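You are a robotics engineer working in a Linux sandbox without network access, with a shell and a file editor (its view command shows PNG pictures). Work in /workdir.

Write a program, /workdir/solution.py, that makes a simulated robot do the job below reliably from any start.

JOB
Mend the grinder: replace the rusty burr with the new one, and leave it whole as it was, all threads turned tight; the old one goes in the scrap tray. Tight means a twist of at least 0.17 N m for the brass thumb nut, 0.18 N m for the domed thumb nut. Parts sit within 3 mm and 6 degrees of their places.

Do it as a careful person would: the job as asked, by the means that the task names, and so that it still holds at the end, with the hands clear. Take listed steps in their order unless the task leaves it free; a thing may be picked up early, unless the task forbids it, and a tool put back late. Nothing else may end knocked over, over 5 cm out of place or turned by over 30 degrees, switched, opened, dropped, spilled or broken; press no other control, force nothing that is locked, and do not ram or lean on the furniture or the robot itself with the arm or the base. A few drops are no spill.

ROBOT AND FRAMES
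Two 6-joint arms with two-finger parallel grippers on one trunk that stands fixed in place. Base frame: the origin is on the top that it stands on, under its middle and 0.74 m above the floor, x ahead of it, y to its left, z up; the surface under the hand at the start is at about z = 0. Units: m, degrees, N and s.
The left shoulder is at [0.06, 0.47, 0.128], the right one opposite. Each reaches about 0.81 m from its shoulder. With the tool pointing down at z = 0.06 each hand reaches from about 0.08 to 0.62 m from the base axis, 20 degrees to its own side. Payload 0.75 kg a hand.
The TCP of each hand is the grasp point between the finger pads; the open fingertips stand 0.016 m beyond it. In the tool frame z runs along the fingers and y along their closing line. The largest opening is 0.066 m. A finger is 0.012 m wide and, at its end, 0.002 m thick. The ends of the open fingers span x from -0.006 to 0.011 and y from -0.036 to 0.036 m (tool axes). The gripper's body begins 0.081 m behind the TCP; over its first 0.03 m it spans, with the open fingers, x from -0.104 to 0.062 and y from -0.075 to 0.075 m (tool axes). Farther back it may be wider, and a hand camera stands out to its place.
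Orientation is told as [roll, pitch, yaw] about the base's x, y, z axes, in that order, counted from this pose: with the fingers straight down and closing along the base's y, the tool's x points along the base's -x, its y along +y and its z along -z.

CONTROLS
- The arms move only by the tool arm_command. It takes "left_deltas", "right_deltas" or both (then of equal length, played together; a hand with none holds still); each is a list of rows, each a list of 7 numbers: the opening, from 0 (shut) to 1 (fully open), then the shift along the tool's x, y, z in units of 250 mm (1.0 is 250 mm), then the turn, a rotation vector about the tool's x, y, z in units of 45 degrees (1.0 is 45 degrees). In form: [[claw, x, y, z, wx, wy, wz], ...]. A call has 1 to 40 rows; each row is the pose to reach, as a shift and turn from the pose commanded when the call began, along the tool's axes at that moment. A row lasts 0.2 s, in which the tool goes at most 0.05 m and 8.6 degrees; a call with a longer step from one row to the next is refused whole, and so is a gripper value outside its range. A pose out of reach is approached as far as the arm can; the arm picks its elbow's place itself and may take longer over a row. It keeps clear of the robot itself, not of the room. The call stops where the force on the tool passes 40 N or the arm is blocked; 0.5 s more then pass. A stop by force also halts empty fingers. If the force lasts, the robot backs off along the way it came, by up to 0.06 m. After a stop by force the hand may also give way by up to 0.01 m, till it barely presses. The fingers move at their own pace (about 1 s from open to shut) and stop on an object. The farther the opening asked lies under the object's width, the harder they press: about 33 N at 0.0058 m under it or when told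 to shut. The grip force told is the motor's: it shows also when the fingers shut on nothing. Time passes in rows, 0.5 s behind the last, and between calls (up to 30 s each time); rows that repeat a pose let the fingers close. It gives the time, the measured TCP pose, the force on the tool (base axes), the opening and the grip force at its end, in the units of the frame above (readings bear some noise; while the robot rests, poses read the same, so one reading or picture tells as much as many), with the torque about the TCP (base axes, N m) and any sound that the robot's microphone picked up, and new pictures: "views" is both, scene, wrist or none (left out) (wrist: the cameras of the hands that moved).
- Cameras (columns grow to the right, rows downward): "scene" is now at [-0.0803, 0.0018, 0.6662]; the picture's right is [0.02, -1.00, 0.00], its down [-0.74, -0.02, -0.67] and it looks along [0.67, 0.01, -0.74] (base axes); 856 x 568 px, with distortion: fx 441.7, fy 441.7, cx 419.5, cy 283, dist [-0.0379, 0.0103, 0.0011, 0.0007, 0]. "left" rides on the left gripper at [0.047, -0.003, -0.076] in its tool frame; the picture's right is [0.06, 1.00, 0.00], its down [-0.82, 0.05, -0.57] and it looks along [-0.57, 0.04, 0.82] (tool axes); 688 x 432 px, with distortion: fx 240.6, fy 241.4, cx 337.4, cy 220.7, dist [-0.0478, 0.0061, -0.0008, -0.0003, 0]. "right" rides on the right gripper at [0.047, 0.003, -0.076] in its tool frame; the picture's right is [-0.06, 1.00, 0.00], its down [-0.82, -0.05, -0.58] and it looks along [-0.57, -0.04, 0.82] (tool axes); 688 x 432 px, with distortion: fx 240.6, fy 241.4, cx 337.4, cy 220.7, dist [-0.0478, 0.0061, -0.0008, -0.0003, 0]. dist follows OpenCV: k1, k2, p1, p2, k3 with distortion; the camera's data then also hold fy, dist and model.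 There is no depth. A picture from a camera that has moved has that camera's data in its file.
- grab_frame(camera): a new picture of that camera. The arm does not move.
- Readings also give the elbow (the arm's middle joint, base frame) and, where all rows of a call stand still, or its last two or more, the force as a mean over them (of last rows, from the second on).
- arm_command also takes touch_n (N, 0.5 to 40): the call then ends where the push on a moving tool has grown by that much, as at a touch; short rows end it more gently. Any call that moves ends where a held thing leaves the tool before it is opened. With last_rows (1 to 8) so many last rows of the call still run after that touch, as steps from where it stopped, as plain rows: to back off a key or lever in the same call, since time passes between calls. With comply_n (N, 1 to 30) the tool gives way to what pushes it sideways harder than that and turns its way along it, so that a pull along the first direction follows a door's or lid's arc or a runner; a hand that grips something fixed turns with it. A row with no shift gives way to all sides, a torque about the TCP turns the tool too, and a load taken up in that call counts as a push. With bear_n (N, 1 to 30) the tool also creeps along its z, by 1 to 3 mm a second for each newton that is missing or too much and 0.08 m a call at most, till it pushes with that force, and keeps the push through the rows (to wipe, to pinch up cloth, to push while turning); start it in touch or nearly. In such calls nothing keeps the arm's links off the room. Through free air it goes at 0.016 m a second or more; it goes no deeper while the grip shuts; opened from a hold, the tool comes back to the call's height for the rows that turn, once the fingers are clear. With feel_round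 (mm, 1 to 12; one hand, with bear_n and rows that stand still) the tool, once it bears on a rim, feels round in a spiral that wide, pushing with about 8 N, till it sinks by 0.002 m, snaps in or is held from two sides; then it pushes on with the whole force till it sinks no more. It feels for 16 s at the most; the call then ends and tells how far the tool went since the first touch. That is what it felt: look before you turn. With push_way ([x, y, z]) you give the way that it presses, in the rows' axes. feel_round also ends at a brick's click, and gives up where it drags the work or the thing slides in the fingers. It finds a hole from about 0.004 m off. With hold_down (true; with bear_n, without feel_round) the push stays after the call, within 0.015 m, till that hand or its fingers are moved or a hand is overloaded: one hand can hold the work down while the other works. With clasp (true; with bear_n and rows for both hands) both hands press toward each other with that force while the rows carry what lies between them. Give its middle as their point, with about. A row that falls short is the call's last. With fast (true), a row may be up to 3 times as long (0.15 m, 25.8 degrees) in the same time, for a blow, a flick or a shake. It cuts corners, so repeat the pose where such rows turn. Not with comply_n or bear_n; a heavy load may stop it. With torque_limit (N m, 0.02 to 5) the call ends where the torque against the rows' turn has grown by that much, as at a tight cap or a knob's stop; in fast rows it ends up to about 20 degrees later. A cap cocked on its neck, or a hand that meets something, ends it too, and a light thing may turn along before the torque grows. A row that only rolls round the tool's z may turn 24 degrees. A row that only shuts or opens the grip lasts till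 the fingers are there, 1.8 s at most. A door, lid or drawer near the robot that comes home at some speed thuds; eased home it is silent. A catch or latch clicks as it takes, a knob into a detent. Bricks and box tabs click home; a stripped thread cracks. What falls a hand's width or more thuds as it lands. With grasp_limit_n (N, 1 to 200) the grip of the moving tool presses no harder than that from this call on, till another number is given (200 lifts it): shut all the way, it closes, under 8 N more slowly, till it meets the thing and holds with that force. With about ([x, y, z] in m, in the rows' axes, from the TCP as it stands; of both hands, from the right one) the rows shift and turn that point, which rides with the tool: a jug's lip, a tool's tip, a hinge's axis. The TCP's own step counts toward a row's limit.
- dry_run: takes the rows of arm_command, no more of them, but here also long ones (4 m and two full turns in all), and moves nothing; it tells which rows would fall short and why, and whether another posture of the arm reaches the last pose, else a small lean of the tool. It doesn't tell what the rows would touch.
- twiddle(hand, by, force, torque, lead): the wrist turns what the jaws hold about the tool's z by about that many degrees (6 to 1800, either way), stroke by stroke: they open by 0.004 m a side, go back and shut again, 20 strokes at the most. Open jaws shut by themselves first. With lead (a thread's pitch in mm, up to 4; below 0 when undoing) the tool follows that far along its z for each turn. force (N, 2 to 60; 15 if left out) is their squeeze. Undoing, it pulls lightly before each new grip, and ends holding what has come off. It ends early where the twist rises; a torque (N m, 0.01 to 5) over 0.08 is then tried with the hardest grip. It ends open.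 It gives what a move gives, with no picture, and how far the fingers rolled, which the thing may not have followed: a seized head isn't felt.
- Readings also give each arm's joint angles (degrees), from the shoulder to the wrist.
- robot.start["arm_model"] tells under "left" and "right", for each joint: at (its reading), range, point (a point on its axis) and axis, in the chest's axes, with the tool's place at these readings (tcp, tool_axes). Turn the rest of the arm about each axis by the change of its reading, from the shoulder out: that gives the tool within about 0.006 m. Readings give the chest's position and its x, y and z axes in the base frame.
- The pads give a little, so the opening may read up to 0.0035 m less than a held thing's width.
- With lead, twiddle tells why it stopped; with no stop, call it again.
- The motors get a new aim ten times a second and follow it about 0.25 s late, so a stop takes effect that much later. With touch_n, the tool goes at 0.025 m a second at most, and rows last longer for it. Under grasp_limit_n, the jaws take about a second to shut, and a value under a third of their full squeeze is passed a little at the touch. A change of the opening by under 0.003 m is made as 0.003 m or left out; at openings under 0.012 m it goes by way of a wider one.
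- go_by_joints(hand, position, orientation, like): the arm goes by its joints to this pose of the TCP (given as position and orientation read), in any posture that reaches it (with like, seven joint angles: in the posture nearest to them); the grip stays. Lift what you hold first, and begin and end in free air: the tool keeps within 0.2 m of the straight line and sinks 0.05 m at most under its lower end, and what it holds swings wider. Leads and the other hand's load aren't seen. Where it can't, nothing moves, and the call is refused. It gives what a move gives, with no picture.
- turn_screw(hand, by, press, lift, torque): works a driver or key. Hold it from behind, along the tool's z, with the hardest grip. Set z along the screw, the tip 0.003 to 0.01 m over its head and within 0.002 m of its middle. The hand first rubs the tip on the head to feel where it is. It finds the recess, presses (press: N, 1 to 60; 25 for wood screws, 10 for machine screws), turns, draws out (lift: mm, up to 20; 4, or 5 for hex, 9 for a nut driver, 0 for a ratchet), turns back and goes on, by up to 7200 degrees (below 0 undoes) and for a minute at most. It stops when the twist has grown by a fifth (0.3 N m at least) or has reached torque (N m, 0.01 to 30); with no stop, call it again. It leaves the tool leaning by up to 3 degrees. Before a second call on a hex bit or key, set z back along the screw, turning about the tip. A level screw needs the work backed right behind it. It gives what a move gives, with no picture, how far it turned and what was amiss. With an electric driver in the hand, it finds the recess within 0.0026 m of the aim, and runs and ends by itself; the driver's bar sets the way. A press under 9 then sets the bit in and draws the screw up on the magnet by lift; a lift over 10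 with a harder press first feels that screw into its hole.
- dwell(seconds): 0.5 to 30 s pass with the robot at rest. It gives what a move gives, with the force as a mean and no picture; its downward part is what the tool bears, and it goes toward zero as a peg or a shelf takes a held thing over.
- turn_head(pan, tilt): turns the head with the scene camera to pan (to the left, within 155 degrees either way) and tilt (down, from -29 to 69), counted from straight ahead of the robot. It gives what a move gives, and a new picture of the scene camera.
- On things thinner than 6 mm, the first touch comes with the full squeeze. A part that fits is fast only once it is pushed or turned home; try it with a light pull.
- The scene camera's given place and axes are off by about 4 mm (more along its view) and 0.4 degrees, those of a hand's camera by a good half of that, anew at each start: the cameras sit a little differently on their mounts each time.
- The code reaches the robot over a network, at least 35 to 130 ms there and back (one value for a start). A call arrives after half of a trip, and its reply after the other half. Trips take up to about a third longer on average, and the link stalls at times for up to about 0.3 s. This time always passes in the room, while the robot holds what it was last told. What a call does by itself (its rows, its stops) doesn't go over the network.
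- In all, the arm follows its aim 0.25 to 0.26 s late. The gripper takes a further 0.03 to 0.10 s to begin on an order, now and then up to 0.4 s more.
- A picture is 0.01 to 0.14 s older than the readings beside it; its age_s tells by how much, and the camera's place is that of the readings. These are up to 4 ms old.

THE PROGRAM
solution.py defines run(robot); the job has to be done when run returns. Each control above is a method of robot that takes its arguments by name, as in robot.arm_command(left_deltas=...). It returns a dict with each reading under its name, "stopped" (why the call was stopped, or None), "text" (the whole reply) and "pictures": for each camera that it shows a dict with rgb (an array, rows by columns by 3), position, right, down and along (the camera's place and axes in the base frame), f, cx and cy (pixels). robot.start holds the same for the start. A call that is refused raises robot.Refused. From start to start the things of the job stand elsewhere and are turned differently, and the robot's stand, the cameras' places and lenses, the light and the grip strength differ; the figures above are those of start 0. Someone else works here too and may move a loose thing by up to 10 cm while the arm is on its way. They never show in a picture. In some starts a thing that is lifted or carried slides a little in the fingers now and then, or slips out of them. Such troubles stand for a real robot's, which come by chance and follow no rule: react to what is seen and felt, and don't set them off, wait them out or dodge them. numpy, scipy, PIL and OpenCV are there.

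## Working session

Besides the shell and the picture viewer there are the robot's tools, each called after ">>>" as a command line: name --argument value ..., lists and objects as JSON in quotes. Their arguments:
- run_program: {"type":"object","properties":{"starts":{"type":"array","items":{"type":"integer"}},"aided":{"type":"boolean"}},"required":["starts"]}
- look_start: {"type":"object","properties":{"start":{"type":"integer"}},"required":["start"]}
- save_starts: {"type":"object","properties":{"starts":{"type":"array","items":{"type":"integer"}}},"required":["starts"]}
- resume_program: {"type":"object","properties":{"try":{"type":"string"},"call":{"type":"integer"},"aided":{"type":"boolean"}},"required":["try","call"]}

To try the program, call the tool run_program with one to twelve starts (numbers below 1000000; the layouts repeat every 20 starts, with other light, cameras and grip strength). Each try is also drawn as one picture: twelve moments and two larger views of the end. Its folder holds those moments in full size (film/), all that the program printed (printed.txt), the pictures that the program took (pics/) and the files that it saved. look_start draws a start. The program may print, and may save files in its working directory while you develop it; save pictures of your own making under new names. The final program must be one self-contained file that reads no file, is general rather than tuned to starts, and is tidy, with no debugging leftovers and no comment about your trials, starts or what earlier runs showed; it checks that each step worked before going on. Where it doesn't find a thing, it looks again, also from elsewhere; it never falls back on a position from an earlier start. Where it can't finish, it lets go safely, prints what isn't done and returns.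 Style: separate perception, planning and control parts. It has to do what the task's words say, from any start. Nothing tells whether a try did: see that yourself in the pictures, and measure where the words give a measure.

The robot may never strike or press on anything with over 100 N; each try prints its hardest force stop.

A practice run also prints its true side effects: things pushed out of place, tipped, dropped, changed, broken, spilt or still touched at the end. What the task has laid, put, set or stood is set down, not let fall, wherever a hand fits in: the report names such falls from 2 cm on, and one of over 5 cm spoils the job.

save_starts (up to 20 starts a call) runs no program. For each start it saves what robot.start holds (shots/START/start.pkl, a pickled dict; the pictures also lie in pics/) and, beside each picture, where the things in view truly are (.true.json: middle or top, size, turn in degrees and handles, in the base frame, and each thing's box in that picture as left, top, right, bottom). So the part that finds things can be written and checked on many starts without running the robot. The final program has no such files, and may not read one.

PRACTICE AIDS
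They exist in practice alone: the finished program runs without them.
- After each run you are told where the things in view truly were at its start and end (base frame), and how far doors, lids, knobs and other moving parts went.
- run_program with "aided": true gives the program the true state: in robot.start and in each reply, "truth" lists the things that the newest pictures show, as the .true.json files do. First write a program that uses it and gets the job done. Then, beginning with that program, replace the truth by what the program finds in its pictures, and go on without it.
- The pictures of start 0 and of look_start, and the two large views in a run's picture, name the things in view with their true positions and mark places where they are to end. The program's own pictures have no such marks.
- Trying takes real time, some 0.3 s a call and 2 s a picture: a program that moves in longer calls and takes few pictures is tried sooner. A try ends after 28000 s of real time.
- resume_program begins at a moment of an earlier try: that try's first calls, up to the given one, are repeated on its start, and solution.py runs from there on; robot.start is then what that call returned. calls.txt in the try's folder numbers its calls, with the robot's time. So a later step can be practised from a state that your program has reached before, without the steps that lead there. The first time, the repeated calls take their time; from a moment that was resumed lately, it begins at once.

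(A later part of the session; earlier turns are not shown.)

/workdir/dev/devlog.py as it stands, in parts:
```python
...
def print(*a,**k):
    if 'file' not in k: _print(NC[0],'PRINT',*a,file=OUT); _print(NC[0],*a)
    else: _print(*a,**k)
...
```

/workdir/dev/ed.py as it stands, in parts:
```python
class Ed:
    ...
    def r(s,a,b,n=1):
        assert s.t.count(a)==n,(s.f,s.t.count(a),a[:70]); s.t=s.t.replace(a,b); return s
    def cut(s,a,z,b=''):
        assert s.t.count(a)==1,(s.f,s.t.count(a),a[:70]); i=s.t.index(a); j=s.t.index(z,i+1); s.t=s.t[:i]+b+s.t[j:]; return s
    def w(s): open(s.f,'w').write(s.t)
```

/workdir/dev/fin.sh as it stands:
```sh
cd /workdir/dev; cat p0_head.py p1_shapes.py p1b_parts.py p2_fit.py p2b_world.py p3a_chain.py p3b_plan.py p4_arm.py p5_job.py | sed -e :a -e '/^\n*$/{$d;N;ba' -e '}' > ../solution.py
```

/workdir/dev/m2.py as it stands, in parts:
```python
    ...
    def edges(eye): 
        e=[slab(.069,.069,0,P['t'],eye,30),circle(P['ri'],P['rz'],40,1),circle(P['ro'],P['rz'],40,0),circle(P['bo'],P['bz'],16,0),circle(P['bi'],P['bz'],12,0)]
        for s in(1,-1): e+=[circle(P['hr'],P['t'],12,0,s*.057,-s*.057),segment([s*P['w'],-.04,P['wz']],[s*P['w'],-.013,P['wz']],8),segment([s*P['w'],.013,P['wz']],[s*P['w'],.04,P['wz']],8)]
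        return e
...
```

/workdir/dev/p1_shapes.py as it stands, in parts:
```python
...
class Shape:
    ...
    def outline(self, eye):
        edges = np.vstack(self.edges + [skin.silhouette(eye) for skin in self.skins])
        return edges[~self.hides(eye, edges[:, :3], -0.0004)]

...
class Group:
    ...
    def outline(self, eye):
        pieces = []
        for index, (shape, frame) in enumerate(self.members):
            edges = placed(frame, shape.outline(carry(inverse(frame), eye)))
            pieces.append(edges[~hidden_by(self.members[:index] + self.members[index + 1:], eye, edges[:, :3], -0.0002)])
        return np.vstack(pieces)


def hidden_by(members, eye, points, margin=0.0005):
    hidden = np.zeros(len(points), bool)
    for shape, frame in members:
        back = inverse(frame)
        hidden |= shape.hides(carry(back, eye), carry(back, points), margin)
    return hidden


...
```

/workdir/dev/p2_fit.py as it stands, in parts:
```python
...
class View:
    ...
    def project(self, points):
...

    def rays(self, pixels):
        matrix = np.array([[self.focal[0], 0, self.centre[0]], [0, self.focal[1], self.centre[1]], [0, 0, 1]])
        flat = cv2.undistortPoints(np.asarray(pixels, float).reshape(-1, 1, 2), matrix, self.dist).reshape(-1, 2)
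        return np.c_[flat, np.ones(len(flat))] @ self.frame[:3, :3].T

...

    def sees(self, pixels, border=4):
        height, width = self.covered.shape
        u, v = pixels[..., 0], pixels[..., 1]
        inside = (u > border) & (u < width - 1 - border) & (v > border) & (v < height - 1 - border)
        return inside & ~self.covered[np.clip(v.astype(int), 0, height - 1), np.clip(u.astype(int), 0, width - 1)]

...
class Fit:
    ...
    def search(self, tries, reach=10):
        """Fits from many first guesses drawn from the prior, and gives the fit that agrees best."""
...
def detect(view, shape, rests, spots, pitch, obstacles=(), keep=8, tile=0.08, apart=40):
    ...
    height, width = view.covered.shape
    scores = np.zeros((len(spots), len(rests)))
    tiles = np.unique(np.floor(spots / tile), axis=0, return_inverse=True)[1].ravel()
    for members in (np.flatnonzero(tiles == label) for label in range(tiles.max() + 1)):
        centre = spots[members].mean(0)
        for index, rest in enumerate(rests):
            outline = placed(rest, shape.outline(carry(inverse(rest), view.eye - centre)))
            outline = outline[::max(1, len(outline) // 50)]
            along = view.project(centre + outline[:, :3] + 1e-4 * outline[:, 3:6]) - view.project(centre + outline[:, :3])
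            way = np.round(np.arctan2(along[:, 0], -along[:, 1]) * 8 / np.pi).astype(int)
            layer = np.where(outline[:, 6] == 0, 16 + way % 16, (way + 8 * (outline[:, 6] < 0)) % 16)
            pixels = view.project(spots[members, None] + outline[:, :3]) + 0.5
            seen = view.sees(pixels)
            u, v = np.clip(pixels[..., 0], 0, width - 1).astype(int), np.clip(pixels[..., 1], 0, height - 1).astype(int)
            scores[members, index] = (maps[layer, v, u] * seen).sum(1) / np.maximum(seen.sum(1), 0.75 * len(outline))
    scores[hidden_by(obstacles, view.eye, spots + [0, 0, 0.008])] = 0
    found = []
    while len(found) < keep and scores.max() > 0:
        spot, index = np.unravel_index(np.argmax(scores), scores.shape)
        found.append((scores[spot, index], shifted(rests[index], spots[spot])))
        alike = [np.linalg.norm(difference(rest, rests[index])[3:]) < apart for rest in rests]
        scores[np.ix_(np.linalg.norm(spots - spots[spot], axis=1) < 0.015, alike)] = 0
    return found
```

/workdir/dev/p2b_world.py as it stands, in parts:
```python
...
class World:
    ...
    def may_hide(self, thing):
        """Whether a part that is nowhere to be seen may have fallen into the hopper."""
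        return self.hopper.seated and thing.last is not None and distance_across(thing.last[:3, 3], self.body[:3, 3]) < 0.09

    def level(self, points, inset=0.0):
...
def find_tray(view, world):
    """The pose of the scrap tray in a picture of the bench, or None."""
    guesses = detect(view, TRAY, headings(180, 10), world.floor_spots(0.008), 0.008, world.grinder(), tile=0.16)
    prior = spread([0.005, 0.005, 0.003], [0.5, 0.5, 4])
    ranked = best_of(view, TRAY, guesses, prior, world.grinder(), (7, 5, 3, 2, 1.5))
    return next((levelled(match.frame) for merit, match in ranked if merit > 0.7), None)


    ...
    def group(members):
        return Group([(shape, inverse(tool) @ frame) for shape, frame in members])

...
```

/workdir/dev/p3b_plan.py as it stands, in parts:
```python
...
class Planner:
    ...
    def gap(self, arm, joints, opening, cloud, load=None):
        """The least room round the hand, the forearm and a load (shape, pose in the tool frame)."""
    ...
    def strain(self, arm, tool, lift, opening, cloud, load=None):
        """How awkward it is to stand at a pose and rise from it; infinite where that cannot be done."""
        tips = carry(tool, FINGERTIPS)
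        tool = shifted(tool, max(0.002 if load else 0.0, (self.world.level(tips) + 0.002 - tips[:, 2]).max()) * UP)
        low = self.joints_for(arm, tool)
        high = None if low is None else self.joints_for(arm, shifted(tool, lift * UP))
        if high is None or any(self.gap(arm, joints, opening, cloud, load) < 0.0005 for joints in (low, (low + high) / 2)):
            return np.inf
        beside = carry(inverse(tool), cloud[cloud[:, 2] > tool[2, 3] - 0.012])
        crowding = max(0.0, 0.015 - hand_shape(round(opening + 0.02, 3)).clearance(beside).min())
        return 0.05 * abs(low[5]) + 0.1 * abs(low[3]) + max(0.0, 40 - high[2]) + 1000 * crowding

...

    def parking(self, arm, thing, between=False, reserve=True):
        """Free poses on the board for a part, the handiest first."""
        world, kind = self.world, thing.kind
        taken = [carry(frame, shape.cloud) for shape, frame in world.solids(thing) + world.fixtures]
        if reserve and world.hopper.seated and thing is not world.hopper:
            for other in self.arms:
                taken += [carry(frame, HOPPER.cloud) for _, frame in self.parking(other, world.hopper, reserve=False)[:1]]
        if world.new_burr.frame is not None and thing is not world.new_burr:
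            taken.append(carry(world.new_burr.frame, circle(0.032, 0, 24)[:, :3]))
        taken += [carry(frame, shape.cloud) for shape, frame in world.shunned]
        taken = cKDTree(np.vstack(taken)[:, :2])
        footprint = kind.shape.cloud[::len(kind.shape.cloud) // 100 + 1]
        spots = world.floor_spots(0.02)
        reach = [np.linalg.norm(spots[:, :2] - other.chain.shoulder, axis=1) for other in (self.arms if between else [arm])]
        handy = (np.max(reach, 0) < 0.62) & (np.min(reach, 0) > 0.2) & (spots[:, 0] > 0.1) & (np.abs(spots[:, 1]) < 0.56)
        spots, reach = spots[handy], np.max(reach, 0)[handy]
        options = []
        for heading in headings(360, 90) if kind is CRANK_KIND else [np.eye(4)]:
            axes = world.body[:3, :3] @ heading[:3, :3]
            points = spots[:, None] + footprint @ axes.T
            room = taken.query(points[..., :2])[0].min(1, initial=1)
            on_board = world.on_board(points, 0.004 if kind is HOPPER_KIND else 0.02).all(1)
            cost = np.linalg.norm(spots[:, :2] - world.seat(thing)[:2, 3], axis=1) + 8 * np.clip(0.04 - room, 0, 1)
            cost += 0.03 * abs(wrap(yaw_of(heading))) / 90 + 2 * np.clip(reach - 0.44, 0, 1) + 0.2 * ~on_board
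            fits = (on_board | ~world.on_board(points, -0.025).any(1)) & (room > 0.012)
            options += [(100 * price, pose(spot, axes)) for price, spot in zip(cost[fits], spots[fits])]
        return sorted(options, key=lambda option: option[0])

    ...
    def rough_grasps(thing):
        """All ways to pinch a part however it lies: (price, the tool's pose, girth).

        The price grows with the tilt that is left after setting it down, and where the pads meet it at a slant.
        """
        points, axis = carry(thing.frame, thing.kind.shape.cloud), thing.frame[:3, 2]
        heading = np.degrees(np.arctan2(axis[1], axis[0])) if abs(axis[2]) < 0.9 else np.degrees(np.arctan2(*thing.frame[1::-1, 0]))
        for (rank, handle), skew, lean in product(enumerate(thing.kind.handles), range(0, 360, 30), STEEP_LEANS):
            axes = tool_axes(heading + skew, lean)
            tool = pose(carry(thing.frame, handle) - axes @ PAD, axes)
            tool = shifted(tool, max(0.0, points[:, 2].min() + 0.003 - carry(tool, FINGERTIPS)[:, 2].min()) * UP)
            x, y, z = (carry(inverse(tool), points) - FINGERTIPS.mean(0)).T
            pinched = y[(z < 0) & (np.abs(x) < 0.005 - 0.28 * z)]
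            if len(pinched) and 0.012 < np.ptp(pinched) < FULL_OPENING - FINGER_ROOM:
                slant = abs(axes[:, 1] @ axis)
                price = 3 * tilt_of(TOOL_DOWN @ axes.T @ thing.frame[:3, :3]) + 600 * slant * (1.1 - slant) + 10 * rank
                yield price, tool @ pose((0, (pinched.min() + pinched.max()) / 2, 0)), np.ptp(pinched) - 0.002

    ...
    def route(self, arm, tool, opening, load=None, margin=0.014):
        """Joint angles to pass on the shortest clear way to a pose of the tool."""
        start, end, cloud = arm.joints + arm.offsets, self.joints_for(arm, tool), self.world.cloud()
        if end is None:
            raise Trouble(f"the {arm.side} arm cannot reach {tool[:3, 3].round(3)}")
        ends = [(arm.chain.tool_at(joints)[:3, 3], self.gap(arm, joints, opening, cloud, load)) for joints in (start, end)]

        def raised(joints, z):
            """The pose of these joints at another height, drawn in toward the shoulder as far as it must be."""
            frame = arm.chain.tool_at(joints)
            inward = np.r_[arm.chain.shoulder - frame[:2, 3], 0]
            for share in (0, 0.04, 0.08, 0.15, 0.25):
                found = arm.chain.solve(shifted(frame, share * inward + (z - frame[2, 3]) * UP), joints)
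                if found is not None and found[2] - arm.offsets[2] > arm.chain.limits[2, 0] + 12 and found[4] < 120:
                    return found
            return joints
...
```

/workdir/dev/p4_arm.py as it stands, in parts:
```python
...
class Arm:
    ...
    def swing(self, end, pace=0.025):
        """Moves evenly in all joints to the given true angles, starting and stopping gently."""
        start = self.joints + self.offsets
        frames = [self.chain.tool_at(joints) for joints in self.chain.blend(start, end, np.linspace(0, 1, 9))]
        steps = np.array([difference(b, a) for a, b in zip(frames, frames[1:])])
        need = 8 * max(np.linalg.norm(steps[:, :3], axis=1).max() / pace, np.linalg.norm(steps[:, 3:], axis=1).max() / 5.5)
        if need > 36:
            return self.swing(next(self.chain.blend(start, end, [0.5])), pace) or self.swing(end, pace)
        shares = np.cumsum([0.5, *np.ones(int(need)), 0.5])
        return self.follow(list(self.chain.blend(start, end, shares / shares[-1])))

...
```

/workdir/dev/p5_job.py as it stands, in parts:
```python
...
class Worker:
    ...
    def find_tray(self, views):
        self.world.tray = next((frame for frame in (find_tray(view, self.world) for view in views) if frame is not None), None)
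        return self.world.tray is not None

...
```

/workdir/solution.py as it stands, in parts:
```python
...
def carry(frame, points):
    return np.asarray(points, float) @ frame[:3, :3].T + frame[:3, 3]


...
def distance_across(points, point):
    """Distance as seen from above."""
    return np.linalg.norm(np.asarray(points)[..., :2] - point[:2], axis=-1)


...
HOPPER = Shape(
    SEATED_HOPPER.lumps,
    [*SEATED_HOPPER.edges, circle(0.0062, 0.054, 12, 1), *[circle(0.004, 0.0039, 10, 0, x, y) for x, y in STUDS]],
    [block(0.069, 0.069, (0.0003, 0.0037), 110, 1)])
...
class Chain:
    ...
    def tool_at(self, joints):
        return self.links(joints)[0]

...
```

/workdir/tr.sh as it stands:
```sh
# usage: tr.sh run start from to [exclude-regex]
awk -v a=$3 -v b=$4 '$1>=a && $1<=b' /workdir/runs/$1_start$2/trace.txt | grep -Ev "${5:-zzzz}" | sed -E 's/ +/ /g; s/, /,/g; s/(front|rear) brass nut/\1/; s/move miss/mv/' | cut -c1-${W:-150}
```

```bash
cd /workdir/dev; cat > /tmp/e.py <<'E'
import sys; sys.path.insert(0,'/workdir/dev')
from ed import Ed
Ed('p1_shapes.py').r('''            pieces.append(edges[~hidden_by(self.members[:index] + self.members[index + 1:], eye, edges[:, :3], -0.0002)])
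''','''            others = self.members[:index] + self.members[index + 1:]
            pieces.append(edges[~hidden_by(others, eye, edges[:, :3], -0.0002)])
''').w()
Ed('p2_fit.py').cut('    def rays(self, pixels):','    def sees(').r('''            along = view.project(centre + outline[:, :3] + 1e-4 * outline[:, 3:6]) - view.project(centre + outline[:, :3])
''','''            points = centre + outline[:, :3]
            along = view.project(points + 1e-4 * outline[:, 3:6]) - view.project(points)
''').r('''            u, v = np.clip(pixels[..., 0], 0, width - 1).astype(int), np.clip(pixels[..., 1], 0, height - 1).astype(int)
''','''            u, v = np.moveaxis(np.clip(pixels, 0, [width - 1, height - 1]).astype(int), -1, 0)
''').w()
Ed('p2b_world.py').r('''        return self.hopper.seated and thing.last is not None and distance_across(thing.last[:3, 3], self.body[:3, 3]) < 0.09
''','''        lost_over_it = thing.last is not None and distance_across(thing.last[:3, 3], self.body[:3, 3]) < 0.09
        return self.hopper.seated and lost_over_it
''').w()
Ed('p3b_plan.py').r('''        if high is None or any(self.gap(arm, joints, opening, cloud, load) < 0.0005 for joints in (low, (low + high) / 2)):
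''','''        if high is None or any(self.gap(arm, joints, opening, cloud, load) < 0.0005
                               for joints in (low, (low + high) / 2)):
''').r('''                taken += [carry(frame, HOPPER.cloud) for _, frame in self.parking(other, world.hopper, reserve=False)[:1]]
''','''                places = self.parking(other, world.hopper, reserve=False)
                taken += [carry(frame, HOPPER.cloud) for _, frame in places[:1]]
''').r('''        reach = [np.linalg.norm(spots[:, :2] - other.chain.shoulder, axis=1) for other in (self.arms if between else [arm])]
        handy = (np.max(reach, 0) < 0.62) & (np.min(reach, 0) > 0.2) & (spots[:, 0] > 0.1) & (np.abs(spots[:, 1]) < 0.56)
''','''        spots = spots[(spots[:, 0] > 0.1) & (np.abs(spots[:, 1]) < 0.56)]
        reach = [distance_across(spots, other.chain.shoulder) for other in (self.arms if for_both else [arm])]
        handy = (np.max(reach, 0) < 0.62) & (np.min(reach, 0) > 0.2)
''').r('def parking(self, arm, thing, between=False, reserve=True)','def parking(self, arm, thing, for_both=False, reserve=True)').r('''        heading = np.degrees(np.arctan2(axis[1], axis[0])) if abs(axis[2]) < 0.9 else np.degrees(np.arctan2(*thing.frame[1::-1, 0]))
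''','''        flat = axis if abs(axis[2]) < 0.9 else thing.frame[:3, 0]
        heading = np.degrees(np.arctan2(flat[1], flat[0]))
''').r('''        ends = [(arm.chain.tool_at(joints)[:3, 3], self.gap(arm, joints, opening, cloud, load)) for joints in (start, end)]
''','''        ends = [(arm.chain.tool_at(joints)[:3, 3], self.gap(arm, joints, opening, cloud, load))
                for joints in (start, end)]
''').w()
Ed('p4_arm.py').r('''        need = 8 * max(np.linalg.norm(steps[:, :3], axis=1).max() / pace, np.linalg.norm(steps[:, 3:], axis=1).max() / 5.5)
''','''        need = 8 * (np.linalg.norm(steps.reshape(-1, 2, 3), axis=2) / [pace, 5.5]).max()
''').w()
Ed('p5_job.py').r('''        self.world.tray = next((frame for frame in (find_tray(view, self.world) for view in views) if frame is not None), None)
''','''        frames = (find_tray(view, self.world) for view in views)
        self.world.tray = next((frame for frame in frames if frame is not None), None)
''').w()
E
python /tmp/e.py; sh fin.sh; python unused.py; awk 'length>120' ../solution.py; sh mk.sh e_full.py; cd /tmp; python -c "
import sys; sys.path.insert(0,'/workdir'); import solution; print('ok')"
```

```text
local outline {'eye'}
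undefined set()
ok
```

>>> run_program --starts '[40,42,43,46,48,50,51,54,56,59]'

```text
start 40: the program ran to its end; ended at 1377 s after 800 calls; force stops 0; side effects: none; picture: runs/022_start40/film.png
truly, at the start (base frame, m): grounds drawer middle [0.272, 0.11, 0.045], turned -90.0 degrees; burr middle [0.287, 0.322, 0.03], turned -175.0 degrees; iron hopper middle [0.295, 0.11, 0.124], turned -90.0 degrees; crank middle [0.295, 0.067, 0.169], turned -90.0 degrees; brass thumb nut middle [0.238, 0.167, 0.109], turned -90.0 degrees; brass thumb nut middle [0.352, 0.053, 0.109], turned -90.0 degrees; domed thumb nut middle [0.295, 0.11, 0.173], turned -90.0 degrees; rusty burr middle [0.295, 0.11, 0.115], turned -90.0 degrees; scrap top [0.28, -0.315, 0.004], turned -90.0 degrees; coffee grinder middle [0.295, 0.11, 0.092], turned -90.0 degrees; grinder parts board middle [0.355, 0.11, 0.006], turned -90.0 degrees; scrap tray middle [0.28, -0.315, 0.011], turned -90.0 degrees; grinder leaflet middle [0.648, 0.134, 0.133], turned -87.0 degrees
truly, at the end (base frame, m): grounds drawer middle [0.272, 0.11, 0.045], turned -90.0 degrees; burr middle [0.296, 0.109, 0.115], turned -168.0 degrees; iron hopper middle [0.296, 0.109, 0.124], turned -90.0 degrees; crank middle [0.295, 0.067, 0.169], turned -90.0 degrees; brass thumb nut middle [0.238, 0.167, 0.109], turned -36.0 degrees; brass thumb nut middle [0.352, 0.053, 0.109], turned -69.0 degrees; domed thumb nut middle [0.295, 0.11, 0.173], turned 52.0 degrees; rusty burr middle [0.276, -0.318, 0.022], turned -153.0 degrees; scrap top [0.28, -0.315, 0.004], turned -90.0 degrees; scrap tray middle [0.28, -0.315, 0.011], turned -90.0 degrees; coffee grinder middle [0.295, 0.11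, 0.092], turned -90.0 degrees
798 The grinder has its new burr and is whole again; the rusty burr is in the scrap tray.
800 cpu 197

start 42: the program ran to its end; ended at 1508 s after 895 calls; force stops 0; side effects: none; picture: runs/022_start42/film.png
truly, at the start (base frame, m): grounds drawer middle [0.271, 0.06, 0.045], turned -90.0 degrees; burr middle [0.329, -0.094, 0.03], turned -141.0 degrees; iron hopper middle [0.295, 0.06, 0.124], turned -90.0 degrees; crank middle [0.295, 0.017, 0.169], turned -90.0 degrees; brass thumb nut middle [0.238, 0.117, 0.109], turned -90.0 degrees; brass thumb nut middle [0.352, 0.003, 0.109], turned -90.0 degrees; domed thumb nut middle [0.295, 0.06, 0.173], turned -90.0 degrees; rusty burr middle [0.295, 0.06, 0.115], turned -90.0 degrees; scrap top [0.28, -0.365, 0.004], turned -90.0 degrees; coffee grinder middle [0.295, 0.06, 0.092], turned -90.0 degrees; grinder parts board middle [0.355, 0.06, 0.006], turned -90.0 degrees; scrap tray middle [0.28, -0.365, 0.011], turned -90.0 degrees; grinder leaflet middle [0.652, 0.102, 0.133], turned -96.0 degrees
truly, at the end (base frame, m): grounds drawer middle [0.273, 0.059, 0.045], turned -90.0 degrees; burr middle [0.297, 0.058, 0.115], turned -138.0 degrees; iron hopper middle [0.297, 0.059, 0.124], turned -90.0 degrees; crank middle [0.296, 0.016, 0.169], turned -90.0 degrees; brass thumb nut middle [0.239, 0.116, 0.109], turned -79.0 degrees; brass thumb nut middle [0.353, 0.002, 0.109], turned 155.0 degrees; domed thumb nut middle [0.296, 0.059, 0.173], turned -31.0 degrees; rusty burr middle [0.283, -0.364, 0.022], turned -116.0 degrees; scrap top [0.28, -0.365, 0.004], turned -90.0 degrees; scrap tray middle [0.28, -0.365, 0.011], turned -90.0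 degrees
457 Setback: the hopper is not where it should be
548 Setback: the rear brass nut slipped out of the hand
893 The grinder has its new burr and is whole again; the rusty burr is in the scrap tray.
895 cpu 234

start 43: the program ran to its end; ended at 1298 s after 781 calls; force stops 0; side effects: none; picture: runs/022_start43/film.png
truly, at the start (base frame, m): grounds drawer middle [0.271, 0.11, 0.045], turned -90.0 degrees; burr middle [0.219, 0.27, 0.03], turned 121.0 degrees; iron hopper middle [0.295, 0.11, 0.124], turned -90.0 degrees; crank middle [0.295, 0.067, 0.169], turned -90.0 degrees; brass thumb nut middle [0.238, 0.167, 0.109], turned -90.0 degrees; brass thumb nut middle [0.352, 0.053, 0.109], turned -90.0 degrees; domed thumb nut middle [0.295, 0.11, 0.173], turned -90.0 degrees; rusty burr middle [0.295, 0.11, 0.115], turned -90.0 degrees; scrap top [0.28, -0.315, 0.004], turned -90.0 degrees; coffee grinder middle [0.295, 0.11, 0.092], turned -90.0 degrees; grinder parts board middle [0.355, 0.11, 0.006], turned -90.0 degrees; scrap tray middle [0.28, -0.315, 0.011], turned -90.0 degrees; grinder leaflet middle [0.662, 0.121, 0.133], turned -90.0 degrees
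truly, at the end (base frame, m): grounds drawer middle [0.272, 0.11, 0.045], turned -90.0 degrees; burr middle [0.295, 0.109, 0.115], turned 121.0 degrees; iron hopper middle [0.295, 0.109, 0.124], turned -90.0 degrees; crank middle [0.295, 0.067, 0.169], turned -90.0 degrees; brass thumb nut middle [0.238, 0.167, 0.109], turned -86.0 degrees; brass thumb nut middle [0.352, 0.053, 0.109], turned -80.0 degrees; domed thumb nut middle [0.295, 0.11, 0.173], turned 30.0 degrees; rusty burr middle [0.267, -0.32, 0.022], turned -164.0 degrees; scrap top [0.28, -0.315, 0.004], turned -90.0 degrees; scrap tray middle [0.28, -0.315, 0.011], turned -90.0 degrees; coffee grinder middle [0.295, 0.11, 0.092], turned -90.0 degrees
779 The grinder has its new burr and is whole again; the rusty burr is in the scrap tray.
781 cpu 187

start 46: the program ran to its end; ended at 1853 s after 962 calls; force stops 0; side effects: none; picture: runs/022_start46/film.png
truly, at the start (base frame, m): grounds drawer middle [0.272, -0.04, 0.045], turned -90.0 degrees; burr middle [0.3, 0.172, 0.03], turned -88.0 degrees; iron hopper middle [0.295, -0.04, 0.124], turned -90.0 degrees; crank middle [0.295, -0.083, 0.169], turned -90.0 degrees; brass thumb nut middle [0.238, 0.017, 0.109], turned -90.0 degrees; brass thumb nut middle [0.352, -0.097, 0.109], turned -90.0 degrees; domed thumb nut middle [0.295, -0.04, 0.173], turned -90.0 degrees; rusty burr middle [0.295, -0.04, 0.115], turned -90.0 degrees; scrap top [0.28, -0.465, 0.004], turned -90.0 degrees; coffee grinder middle [0.295, -0.04, 0.092], turned -90.0 degrees; grinder parts board middle [0.355, -0.04, 0.006], turned -90.0 degrees; scrap tray middle [0.28, -0.465, 0.011], turned -90.0 degrees
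truly, at the end (base frame, m): grounds drawer middle [0.271, -0.04, 0.045], turned -91.0 degrees; burr middle [0.294, -0.04, 0.115], turned -120.0 degrees; iron hopper middle [0.295, -0.041, 0.124], turned -91.0 degrees; crank middle [0.294, -0.084, 0.169], turned -90.0 degrees; brass thumb nut middle [0.238, 0.017, 0.109], turned -55.0 degrees; brass thumb nut middle [0.351, -0.098, 0.109], turned -107.0 degrees; domed thumb nut middle [0.295, -0.041, 0.173], turned 76.0 degrees; rusty burr middle [0.284, -0.46, 0.022], turned -162.0 degrees; scrap top [0.28, -0.465, 0.004], turned -90.0 degrees; scrap tray middle [0.28, -0.465, 0.011], turned -90.0 degrees
70 Setback: the domed nut slipped out of the hand
128 Setback: the domed nut cannot be reached where it lies
459 Setback: the rusty burr slipped out of the hand
819 Setback: the crank slipped out of the hand
960 The grinder has its new burr and is whole again; the rusty burr is in the scrap tray.
962 cpu 426

start 48: the program ran to its end; ended at 1408 s after 838 calls; force stops 0; side effects: none; picture: runs/022_start48/film.png
truly, at the start (base frame, m): grounds drawer middle [0.271, 0.11, 0.045], turned -90.0 degrees; burr middle [0.222, 0.313, 0.03], turned -9.0 degrees; iron hopper middle [0.295, 0.11, 0.124], turned -90.0 degrees; crank middle [0.295, 0.067, 0.169], turned -90.0 degrees; brass thumb nut middle [0.238, 0.167, 0.109], turned -90.0 degrees; brass thumb nut middle [0.352, 0.053, 0.109], turned -90.0 degrees; domed thumb nut middle [0.295, 0.11, 0.173], turned -90.0 degrees; rusty burr middle [0.295, 0.11, 0.115], turned -90.0 degrees; scrap top [0.28, -0.315, 0.004], turned -90.0 degrees; coffee grinder middle [0.295, 0.11, 0.092], turned -90.0 degrees; grinder parts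 board middle [0.355, 0.11, 0.006], turned -90.0 degrees; scrap tray middle [0.28, -0.315, 0.011], turned -90.0 degrees
truly, at the end (base frame, m): grounds drawer middle [0.271, 0.11, 0.045], turned -90.0 degrees; burr middle [0.295, 0.11, 0.115], turned -1.0 degrees; iron hopper middle [0.295, 0.11, 0.124], turned -90.0 degrees; crank middle [0.294, 0.067, 0.169], turned -90.0 degrees; brass thumb nut middle [0.238, 0.167, 0.109], turned -68.0 degrees; brass thumb nut middle [0.352, 0.053, 0.109], turned -31.0 degrees; domed thumb nut middle [0.295, 0.11, 0.173], turned 19.0 degrees; rusty burr middle [0.282, -0.319, 0.022], turned -133.0 degrees; scrap top [0.28, -0.315, 0.004], turned -90.0 degrees; scrap tray middle [0.28, -0.315, 0.011], turned -90.0 degrees; coffee grinder middle [0.295, 0.11, 0.092], turned -90.0 degrees
836 The grinder has its new burr and is whole again; the rusty burr is in the scrap tray.
838 cpu 209

start 50: the program ran to its end; ended at 1401 s after 815 calls; force stops 0; side effects: none; picture: runs/022_start50/film.png
truly, at the start (base frame, m): grounds drawer middle [0.271, 0.06, 0.045], turned -90.0 degrees; burr middle [0.337, 0.204, 0.03], turned 71.0 degrees; iron hopper middle [0.295, 0.06, 0.124], turned -90.0 degrees; crank middle [0.295, 0.017, 0.169], turned -90.0 degrees; brass thumb nut middle [0.238, 0.117, 0.109], turned -90.0 degrees; brass thumb nut middle [0.352, 0.003, 0.109], turned -90.0 degrees; domed thumb nut middle [0.295, 0.06, 0.173], turned -90.0 degrees; rusty burr middle [0.295, 0.06, 0.115], turned -90.0 degrees; scrap top [0.28, -0.365, 0.004], turned -90.0 degrees; coffee grinder middle [0.295, 0.06, 0.092], turned -90.0 degrees; grinder parts board middle [0.355, 0.06, 0.006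], turned -90.0 degrees; scrap tray middle [0.28, -0.365, 0.011], turned -90.0 degrees
truly, at the end (base frame, m): grounds drawer middle [0.27, 0.059, 0.045], turned -92.0 degrees; burr middle [0.294, 0.058, 0.115], turned 61.0 degrees; iron hopper middle [0.293, 0.058, 0.124], turned -91.0 degrees; crank middle [0.291, 0.015, 0.169], turned -93.0 degrees; brass thumb nut middle [0.238, 0.117, 0.109], turned -50.0 degrees; brass thumb nut middle [0.349, 0.0, 0.109], turned 117.0 degrees; domed thumb nut middle [0.294, 0.058, 0.173], turned 54.0 degrees; rusty burr middle [0.284, -0.362, 0.022], turned -136.0 degrees; scrap top [0.28, -0.365, 0.004], turned -90.0 degrees; scrap tray middle [0.28, -0.365, 0.011], turned -90.0 degrees
813 The grinder has its new burr and is whole again; the rusty burr is in the scrap tray.
815 cpu 187

start 51: the program ran to its end; ended at 1397 s after 822 calls; force stops 0; side effects: none; picture: runs/022_start51/film.png
truly, at the start (base frame, m): grounds drawer middle [0.272, 0.06, 0.045], turned -90.0 degrees; burr middle [0.32, 0.22, 0.03], turned -80.0 degrees; iron hopper middle [0.295, 0.06, 0.124], turned -90.0 degrees; crank middle [0.295, 0.017, 0.169], turned -90.0 degrees; brass thumb nut middle [0.238, 0.117, 0.109], turned -90.0 degrees; brass thumb nut middle [0.352, 0.003, 0.109], turned -90.0 degrees; domed thumb nut middle [0.295, 0.06, 0.173], turned -90.0 degrees; rusty burr middle [0.295, 0.06, 0.115], turned -90.0 degrees; scrap top [0.28, -0.365, 0.004], turned -90.0 degrees; coffee grinder middle [0.295, 0.06, 0.092], turned -90.0 degrees; grinder parts board middle [0.355, 0.06, 0.006], turned -90.0 degrees; scrap tray middle [0.28, -0.365, 0.011], turned -90.0 degrees; grinder leaflet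 middle [0.649, 0.026, 0.133], turned -87.0 degrees
truly, at the end (base frame, m): grounds drawer middle [0.271, 0.059, 0.045], turned -91.0 degrees; burr middle [0.294, 0.058, 0.115], turned -88.0 degrees; iron hopper middle [0.294, 0.058, 0.124], turned -91.0 degrees; crank middle [0.294, 0.015, 0.169], turned -90.0 degrees; brass thumb nut middle [0.238, 0.117, 0.109], turned -65.0 degrees; brass thumb nut middle [0.35, 0.0, 0.109], turned 145.0 degrees; domed thumb nut middle [0.294, 0.058, 0.173], turned 57.0 degrees; rusty burr middle [0.291, -0.362, 0.022], turned -150.0 degrees; scrap top [0.28, -0.365, 0.004], turned -90.0 degrees; scrap tray middle [0.28, -0.365, 0.011], turned -90.0 degrees
820 The grinder has its new burr and is whole again; the rusty burr is in the scrap tray.
822 cpu 179

start 54: the program ran to its end; ended at 1392 s after 845 calls; force stops 0; side effects: none; picture: runs/022_start54/film.png
truly, at the start (base frame, m): grounds drawer middle [0.271, 0.06, 0.045], turned -90.0 degrees; burr middle [0.212, 0.237, 0.03], turned 142.0 degrees; iron hopper middle [0.295, 0.06, 0.124], turned -90.0 degrees; crank middle [0.295, 0.017, 0.169], turned -90.0 degrees; brass thumb nut middle [0.238, 0.117, 0.109], turned -90.0 degrees; brass thumb nut middle [0.352, 0.003, 0.109], turned -90.0 degrees; domed thumb nut middle [0.295, 0.06, 0.173], turned -90.0 degrees; rusty burr middle [0.295, 0.06, 0.115], turned -90.0 degrees; scrap top [0.28, -0.365, 0.004], turned -90.0 degrees; coffee grinder middle [0.295, 0.06, 0.092], turned -90.0 degrees; grinder parts board middle [0.355, 0.06, 0.006], turned -90.0 degrees; scrap tray middle [0.28, -0.365, 0.011], turned -90.0 degrees
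truly, at the end (base frame, m): grounds drawer middle [0.271, 0.06, 0.045], turned -90.0 degrees; burr middle [0.295, 0.06, 0.115], turned 144.0 degrees; iron hopper middle [0.295, 0.06, 0.124], turned -90.0 degrees; crank middle [0.295, 0.017, 0.169], turned -89.0 degrees; brass thumb nut middle [0.238, 0.117, 0.109], turned -58.0 degrees; brass thumb nut middle [0.352, 0.003, 0.109], turned -38.0 degrees; domed thumb nut middle [0.295, 0.06, 0.173], turned 16.0 degrees; rusty burr middle [0.278, -0.359, 0.022], turned -120.0 degrees; scrap top [0.28, -0.365, 0.004], turned -90.0 degrees; scrap tray middle [0.28, -0.365, 0.011], turned -90.0 degrees
843 The grinder has its new burr and is whole again; the rusty burr is in the scrap tray.
845 cpu 231

start 56: the program ran to its end; ended at 1378 s after 822 calls; force stops 0; side effects: none; picture: runs/022_start56/film.png
truly, at the start (base frame, m): grounds drawer middle [0.272, 0.06, 0.045], turned -90.0 degrees; burr middle [0.43, 0.068, 0.03], turned -137.0 degrees; iron hopper middle [0.295, 0.06, 0.124], turned -90.0 degrees; crank middle [0.295, 0.017, 0.169], turned -90.0 degrees; brass thumb nut middle [0.238, 0.117, 0.109], turned -90.0 degrees; brass thumb nut middle [0.352, 0.003, 0.109], turned -90.0 degrees; domed thumb nut middle [0.295, 0.06, 0.173], turned -90.0 degrees; rusty burr middle [0.295, 0.06, 0.115], turned -90.0 degrees; scrap top [0.28, -0.365, 0.004], turned -90.0 degrees; coffee grinder middle [0.295, 0.06, 0.092], turned -90.0 degrees; grinder parts board middle [0.355, 0.06, 0.006], turned -90.0 degrees; scrap tray middle [0.28, -0.365, 0.011], turned -90.0 degrees
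truly, at the end (base frame, m): grounds drawer middle [0.268, 0.057, 0.045], turned -93.0 degrees; burr middle [0.292, 0.056, 0.115], turned 132.0 degrees; iron hopper middle [0.292, 0.056, 0.124], turned -93.0 degrees; crank middle [0.289, 0.013, 0.169], turned -93.0 degrees; brass thumb nut middle [0.238, 0.116, 0.109], turned -45.0 degrees; brass thumb nut middle [0.345, -0.004, 0.109], turned -68.0 degrees; domed thumb nut middle [0.292, 0.056, 0.173], turned 55.0 degrees; rusty burr middle [0.284, -0.361, 0.022], turned -135.0 degrees; scrap top [0.28, -0.365, 0.004], turned -90.0 degrees; scrap tray middle [0.28, -0.365, 0.011], turned -90.0 degrees
820 The grinder has its new burr and is whole again; the rusty burr is in the scrap tray.
822 cpu 198

start 59: the program ran to its end; ended at 1454 s after 865 calls; force stops 0; side effects: none; picture: runs/022_start59/film.png
truly, at the start (base frame, m): grounds drawer middle [0.271, 0.06, 0.045], turned -90.0 degrees; burr middle [0.204, 0.209, 0.03], turned -109.0 degrees; iron hopper middle [0.295, 0.06, 0.124], turned -90.0 degrees; crank middle [0.295, 0.017, 0.169], turned -90.0 degrees; brass thumb nut middle [0.238, 0.117, 0.109], turned -90.0 degrees; brass thumb nut middle [0.352, 0.003, 0.109], turned -90.0 degrees; domed thumb nut middle [0.295, 0.06, 0.173], turned -90.0 degrees; rusty burr middle [0.295, 0.06, 0.115], turned -90.0 degrees; scrap top [0.28, -0.365, 0.004], turned -90.0 degrees; coffee grinder middle [0.295, 0.06, 0.092], turned -90.0 degrees; grinder parts board middle [0.355, 0.06, 0.006], turned -90.0 degrees; scrap tray middle [0.28, -0.365, 0.011], turned -90.0 degrees; grinder leaflet middle [0.644, 0.115, 0.133], turned -89.0 degrees
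truly, at the end (base frame, m): grounds drawer middle [0.27, 0.058, 0.045], turned -92.0 degrees; burr middle [0.294, 0.058, 0.115], turned -107.0 degrees; iron hopper middle [0.294, 0.057, 0.124], turned -92.0 degrees; crank middle [0.292, 0.015, 0.169], turned -91.0 degrees; brass thumb nut middle [0.239, 0.116, 0.109], turned -70.0 degrees; brass thumb nut middle [0.349, -0.002, 0.109], turned 118.0 degrees; domed thumb nut middle [0.294, 0.057, 0.173], turned 17.0 degrees; rusty burr middle [0.289, -0.365, 0.022], turned -107.0 degrees; scrap top [0.28, -0.365, 0.004], turned -90.0 degrees; scrap tray middle [0.28, -0.365, 0.011], turned -90.0 degrees
533 Setback: the rear brass nut is not where it should be
863 The grinder has its new burr and is whole again; the rusty burr is in the scrap tray.
865 cpu 211
```

```bash
cd /workdir/dev; cat > t50.py <<'E'
import sys,re
run=sys.argv[1]
for s in eval(sys.argv[2]):
    cur=None; out=[]; free=[]; tw=[]
    def flush():
        if cur and tw: out.append('%s free %s last %s'%(cur,free[-3:],tw[-7:]))
    for l in open('/workdir/runs/%s_start%d/trace.txt'%(run,s)):
        m=re.search(r'BRING (\w+).* (seat|aside|tray) t',l)
        if m: flush(); cur=m.group(1) if m.group(2)=='seat' else None; free=[]; tw=[]
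        m=re.search(r'roll 3 ([\d.]+) .*Tz (\S+) w ([\d.]+)/(\d+)',l)
        if m and cur:
            if m.group(1)=='2.0': tw.append(float(m.group(2)))
            elif int(m.group(4))>5: free.append(float(m.group(2)))
    flush(); print(s); print('\n'.join('   '+o for o in out))
E
python t50.py 022 "[40,42,43,46,48,50,51,54,56,59]"
```

```text
40
   rear free [0.02, 0.03, -0.2] last [0.05, 0.3, 0.33, 0.37]
   front free [0.05, 0.0, -0.15] last [0.19, 0.25, 0.27, 0.28, 0.27, 0.33, 0.4]
   domed free [0.03, 0.03, -0.13] last [0.15, 0.18, 0.19, 0.23, 0.3, 0.32, 0.32]
42
   rear free [-0.2] last [0.05, 0.14, 0.23, 0.25, 0.34, 0.34, 0.37]
   front free [0.08, 0.03, -0.15] last [0.15, 0.2, 0.25, 0.3, 0.27, 0.32, 0.38]
   domed free [0.04, 0.1, -0.14] last [0.12, 0.17, 0.2, 0.23, 0.22, 0.32, 0.35]
43
   rear free [-0.23] last [0.07, 0.18, 0.26, 0.32, 0.33, 0.36, 0.41]
   front free [0.01, 0.06, -0.14] last [0.2, 0.25, 0.3, 0.34, 0.31, 0.35, 0.37]
   domed free [0.01, 0.05, -0.17] last [0.13, 0.18, 0.14, 0.3, 0.35]
46
   rear free [0.1, 0.05, -0.03] last [0.26, 0.28, 0.36, 0.36]
   front free [0.02, -0.13, -0.08] last [-0.03, 0.01, 0.01, 0.21, 0.28, 0.33, 0.34]
   domed free [0.03, 0.04, -0.15] last [0.14, 0.19, 0.23, 0.27, 0.29, 0.37, 0.4]
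48
   rear free [0.04, 0.05, -0.14] last [0.22, 0.23, 0.26, 0.26, 0.33, 0.33, 0.37]
   front free [-0.01, 0.02, -0.14] last [0.2, 0.24, 0.26, 0.27, 0.3, 0.3, 0.38]
   domed free [0.02, 0.07, -0.17] last [0.13, 0.22, 0.2, 0.27, 0.26, 0.33, 0.37]
50
   rear free [0.02, 0.05, 0.0] last [0.28, 0.36, 0.42]
   front free [0.02, -0.15, -0.05] last [0.05, 0.15, 0.19, 0.23, 0.23, 0.38, 0.42]
   domed free [0.06, 0.06, -0.16] last [0.14, 0.25, 0.26, 0.3, 0.32, 0.38, 0.38]
51
   rear free [0.0, -0.02, -0.12] last [0.13, 0.22, 0.19, 0.23, 0.28, 0.3, 0.34]
   front free [0.05, 0.04, -0.2] last [0.07, 0.28, 0.27, 0.3, 0.33, 0.36]
   domed free [0.03, 0.08, -0.08] last [0.22, 0.23, 0.29, 0.35, 0.36]
54
   rear free [0.02, 0.01, -0.21] last [0.06, 0.28, 0.3, 0.32, 0.36]
   front free [0.03, 0.04, -0.13] last [0.17, 0.18, 0.26, 0.27, 0.27, 0.34, 0.33]
   domed free [0.06, -0.18] last [0.13, 0.23, 0.32, 0.29, 0.36, 0.42]
56
   rear free [0.06, 0.02, 0.04] last [0.23, 0.35, 0.34]
   front free [0.05, 0.02, -0.12] last [0.2, 0.35, 0.35]
   domed free [0.07, 0.04, -0.18] last [0.15, 0.2, 0.25, 0.3, 0.33, 0.36, 0.4]
59
   rear free [0.03, 0.06, -0.12] last [0.23, 0.3, 0.07, 0.25, 0.32, 0.22, 0.42]
   front free [0.0, 0.05, -0.15] last [0.11, 0.23, 0.23, 0.3, 0.32, 0.34, 0.36]
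   domed free [0.04, 0.09, -0.2] last [0.08, 0.23, 0.26, 0.32, 0.35, 0.39]
```

View /workdir/runs/022_start46/film.png

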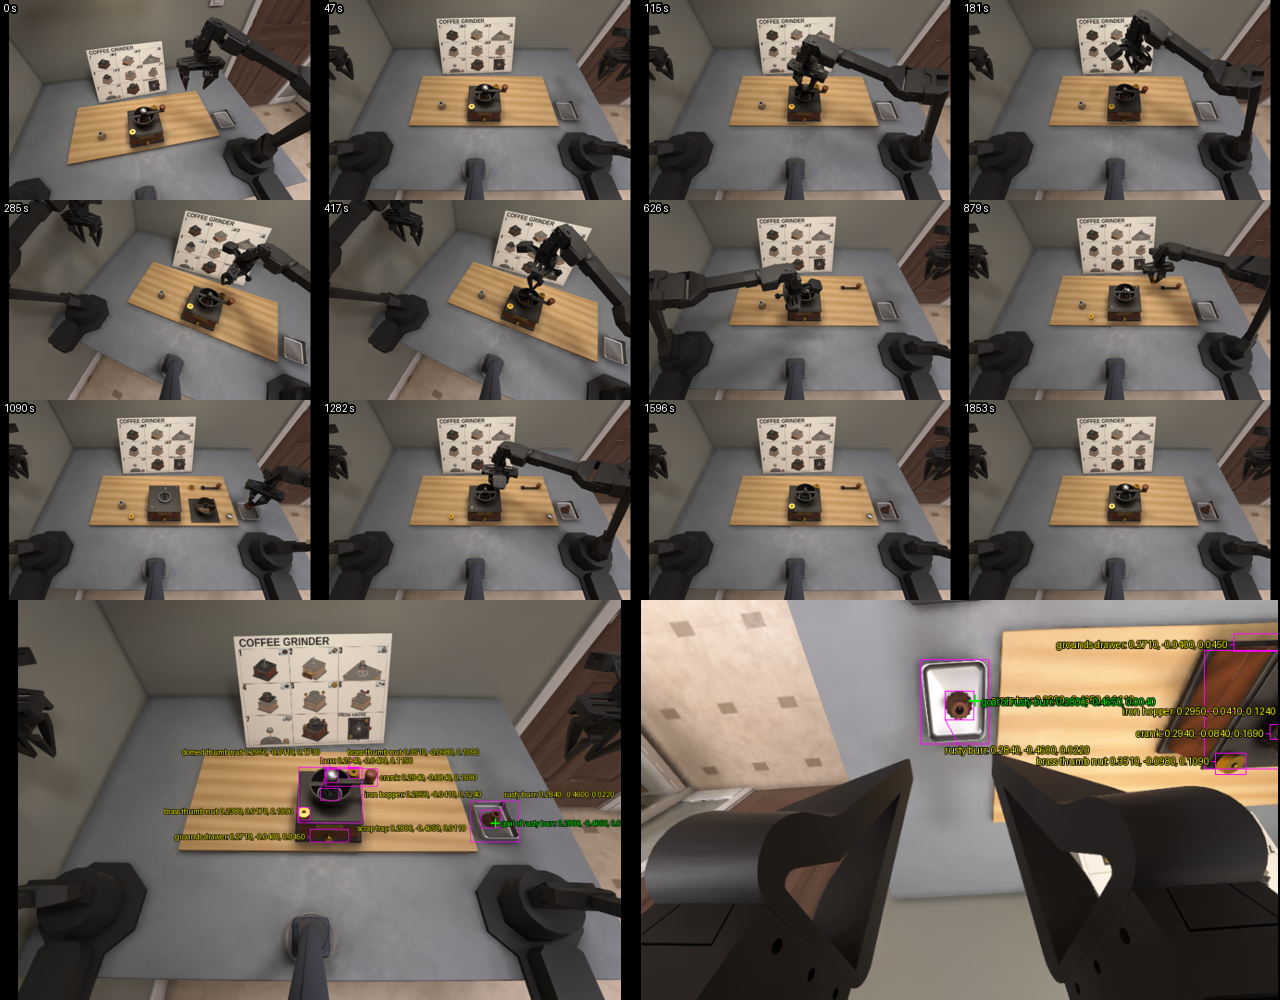

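```bash
cd /workdir; grep -h ">>" runs/022_start*/trace.txt | sed -E 's/^[0-9]+ +//; s/[0-9.]+/N/g' | sort | uniq -c | sort -rn | cut -c1-200 | head; W=150 sh tr.sh 022 46 60 135 "mv|feel|fix|roll|travel|pull|lowered|take_in"; grep -E "BRING|FIND|recognise" runs/022_start46/trace.txt | sed -n 6,18p | cut -c1-140;  W=150 sh tr.sh 022 59 528 545 "mv|feel|fix|roll|travel|pull|lowered|take_in"
```

```text
     27 >> stopped in row N (left hand): the torque grew by the amount asked; the commanded pose is now the measured one
      6 >> stopped in row N (right hand): the torque grew by the amount asked; the commanded pose is now the measured one
      4 >> stopped in row N (right hand): the held thing left the tool; the commanded pose is now the measured one
62 sight domed nut True 0.90/80#0 [-0.3,0.2,6.1] tl 0 
68 mv [0.3,0.4,-0.4] p [299.1,-36.0,204.5] F [-3.4,-6.6,-3.7] Tz 0.0 w 26.4/33
69 load 0.88/49#0 H [0.5,0.0,20.2] rel [1.5,0.9,21.3] [-1.6,0.6,179.7] 
70 >> stopped in row 8 (right hand): the held thing left the tool; the commanded pose is now the measured one
70 PRINT Setback: the domed nut slipped out of the hand
70 WITHDRAW
72 mv [-0.2,-0.3,-1.0] p [340.3,-70.6,238.8] F [-4.4,-7.6,-3.6] Tz -0.04 w 21.0/0
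72 FIND domed nut ([341,-70,189],1,145) t 180.8
75 guesses domed nut [('0.72 0.61/35',([307,-43,120],87,-29)),('0.65 0.45/37',([338,10,149],88,-58)),('0.64 0.46/33',([325,-62,130],3,0))] 
77 guesses domed nut [('0.80 0.52/65',([325,-88,155],175,-29)),('0.77 0.53/77',([315,-89,169],174,-150)),('0.77 0.63/50',([275,38,25],88,93))] 
78 guesses domed nut [('0.90 0.79/82',([323,-88,161],87,-163)),('0.84 0.55/81',([326,-94,156],177,1)),('0.77 0.69/24',([330,35,26],90,100))] 
82 recognise domed nut None 
86 recognise domed nut None 
88 guesses domed nut [('0.74 0.46/56',([320,-84,155],175,-67)),('0.73 0.49/71',([311,-79,169],172,93)),('0.72 0.55/55',([559,151,12],91,-158))] 
90 guesses domed nut [('0.77 0.53/56',([570,85,9],93,178)),('0.63 0.50/52',([564,73,17],95,163)),('0.57 0.45/33',([563,-25,11],92,-120))] 
93 guesses domed nut [('0.82 0.55/53',([560,69,15],90,163)),('0.70 0.45/46',([563,138,15],92,-177)),('0.68 0.44/44',([566,107,13],93,159))] 
95 recognise domed nut None 
98 guesses domed nut [('0.65 0.55/81',([191,57,25],85,-1)),('0.64 0.44/40',([249,12,162],92,103)),('0.63 0.43/46',([292,10,149],2,0))] 
102 guesses domed nut [('0.66 0.58/64',([199,96,26],102,-1)),('0.63 0.43/62',([3,62,14],88,56)),('0.61 0.44/40',([-11,52,16],90,-19))] 
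105 guesses domed nut [('0.66 0.56/81',([192,-85,22],86,-1)),('0.66 0.58/78',([216,-101,26],98,179)),('0.63 0.53/78',([192,-135,24],86,-1))] 
107 guesses domed nut [('0.62 0.56/57',([564,-152,11],93,-162)),('0.57 0.53/77',([568,-225,20],86,101)),('0.52 0.36/36',([530,-183,27],83,-178))] 
109 guesses domed nut [('0.73 0.56/65',([314,-424,12],83,86)),('0.71 0.61/75',([269,-424,15],83,88)),('0.71 0.60/72',([250,-424,15],83,88))] 
112 guesses domed nut [('0.58 0.36/46',([476,331,28],91,-101)),('0.55 0.46/66',([457,312,10],108,90)),('0.54 0.35/45',([487,327,18],90,-102))] 
115 guesses domed nut [('0.77 0.63/36',([318,-33,123],109,-124)),('0.75 0.43/63',([341,-96,154],164,8)),('0.69 0.50/46',([290,-49,150],96,-150))] 
117 guesses domed nut [('0.71 0.42/37',([240,21,136],0,0)),('0.69 0.36/48',([334,-77,157],178,-116)),('0.66 0.47/24',([224,27,27],87,179))] 
119 guesses domed nut [('0.79 0.59/44',([318,-41,148],1,0)),('0.77 0.58/52',([304,-46,135],103,-40)),('0.76 0.48/41',([253,5,148],90,-20))] 
123 recognise domed nut None 
128 recognise domed nut ([325,-53,121],99,137) 
128 BRING domed nut aside t 427.8
128 PRINT Setback: the domed nut cannot be reached where it lies
128 WITHDRAW
130 mv [-1.1,-0.3,-1.7] p [315.0,-84.2,235.5] F [0.7,1.2,-3.2] Tz -0.03 w 66.0/0
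86    recognise domed nut None 
95    recognise domed nut None 
123    recognise domed nut None 
128    recognise domed nut ([325, -53, 121], 99, 137) 
128 BRING domed nut aside t 427.8
139 BRING crank aside t 477.8
174 BRING front brass nut aside t 533.8
263 BRING rear brass nut aside t 711.2
362 BRING hopper aside t 893.6
399 FIND domed nut ([325, -53, 121], 99, 137) t 938.2
411    recognise domed nut ([338, -80, 98], 1, 0) 
411 BRING domed nut aside t 968.2
443 BRING rusty burr tray t 1034.2
532 sight rear False 0.00/0#0 [419.8,-220.5,10.9] tl 0 
533 sight rear False 0.00/0#0 [419.8,-220.5,10.9] tl 0 
533 PRINT Setback: the rear is not where it should be
533 WITHDRAW
535 mv [-0.3,-0.7,-4.3] p [420.5,-223.9,98.4] F [0.3,-0.2,-3.8] Tz -0.03 w 34.8/0
535 FIND rear ([420,-221,11],0,-91) t 863.8
538 guesses rear [('1.04 0.70/57',([353,-153,10],0,0)),('0.63 0.40/36',([557,-92,1],0,0)),('0.58 0.48/41',([343,-320,13],99,89))] 
542 recognise rear ([353,-152,10],0,0) 
542 BRING rear seat t 876.9
542 TAKE rear right lean 0 t 876.9
545 sight rear True 0.81/65#64 [352.6,-152.4,10.5] tl 0 
```

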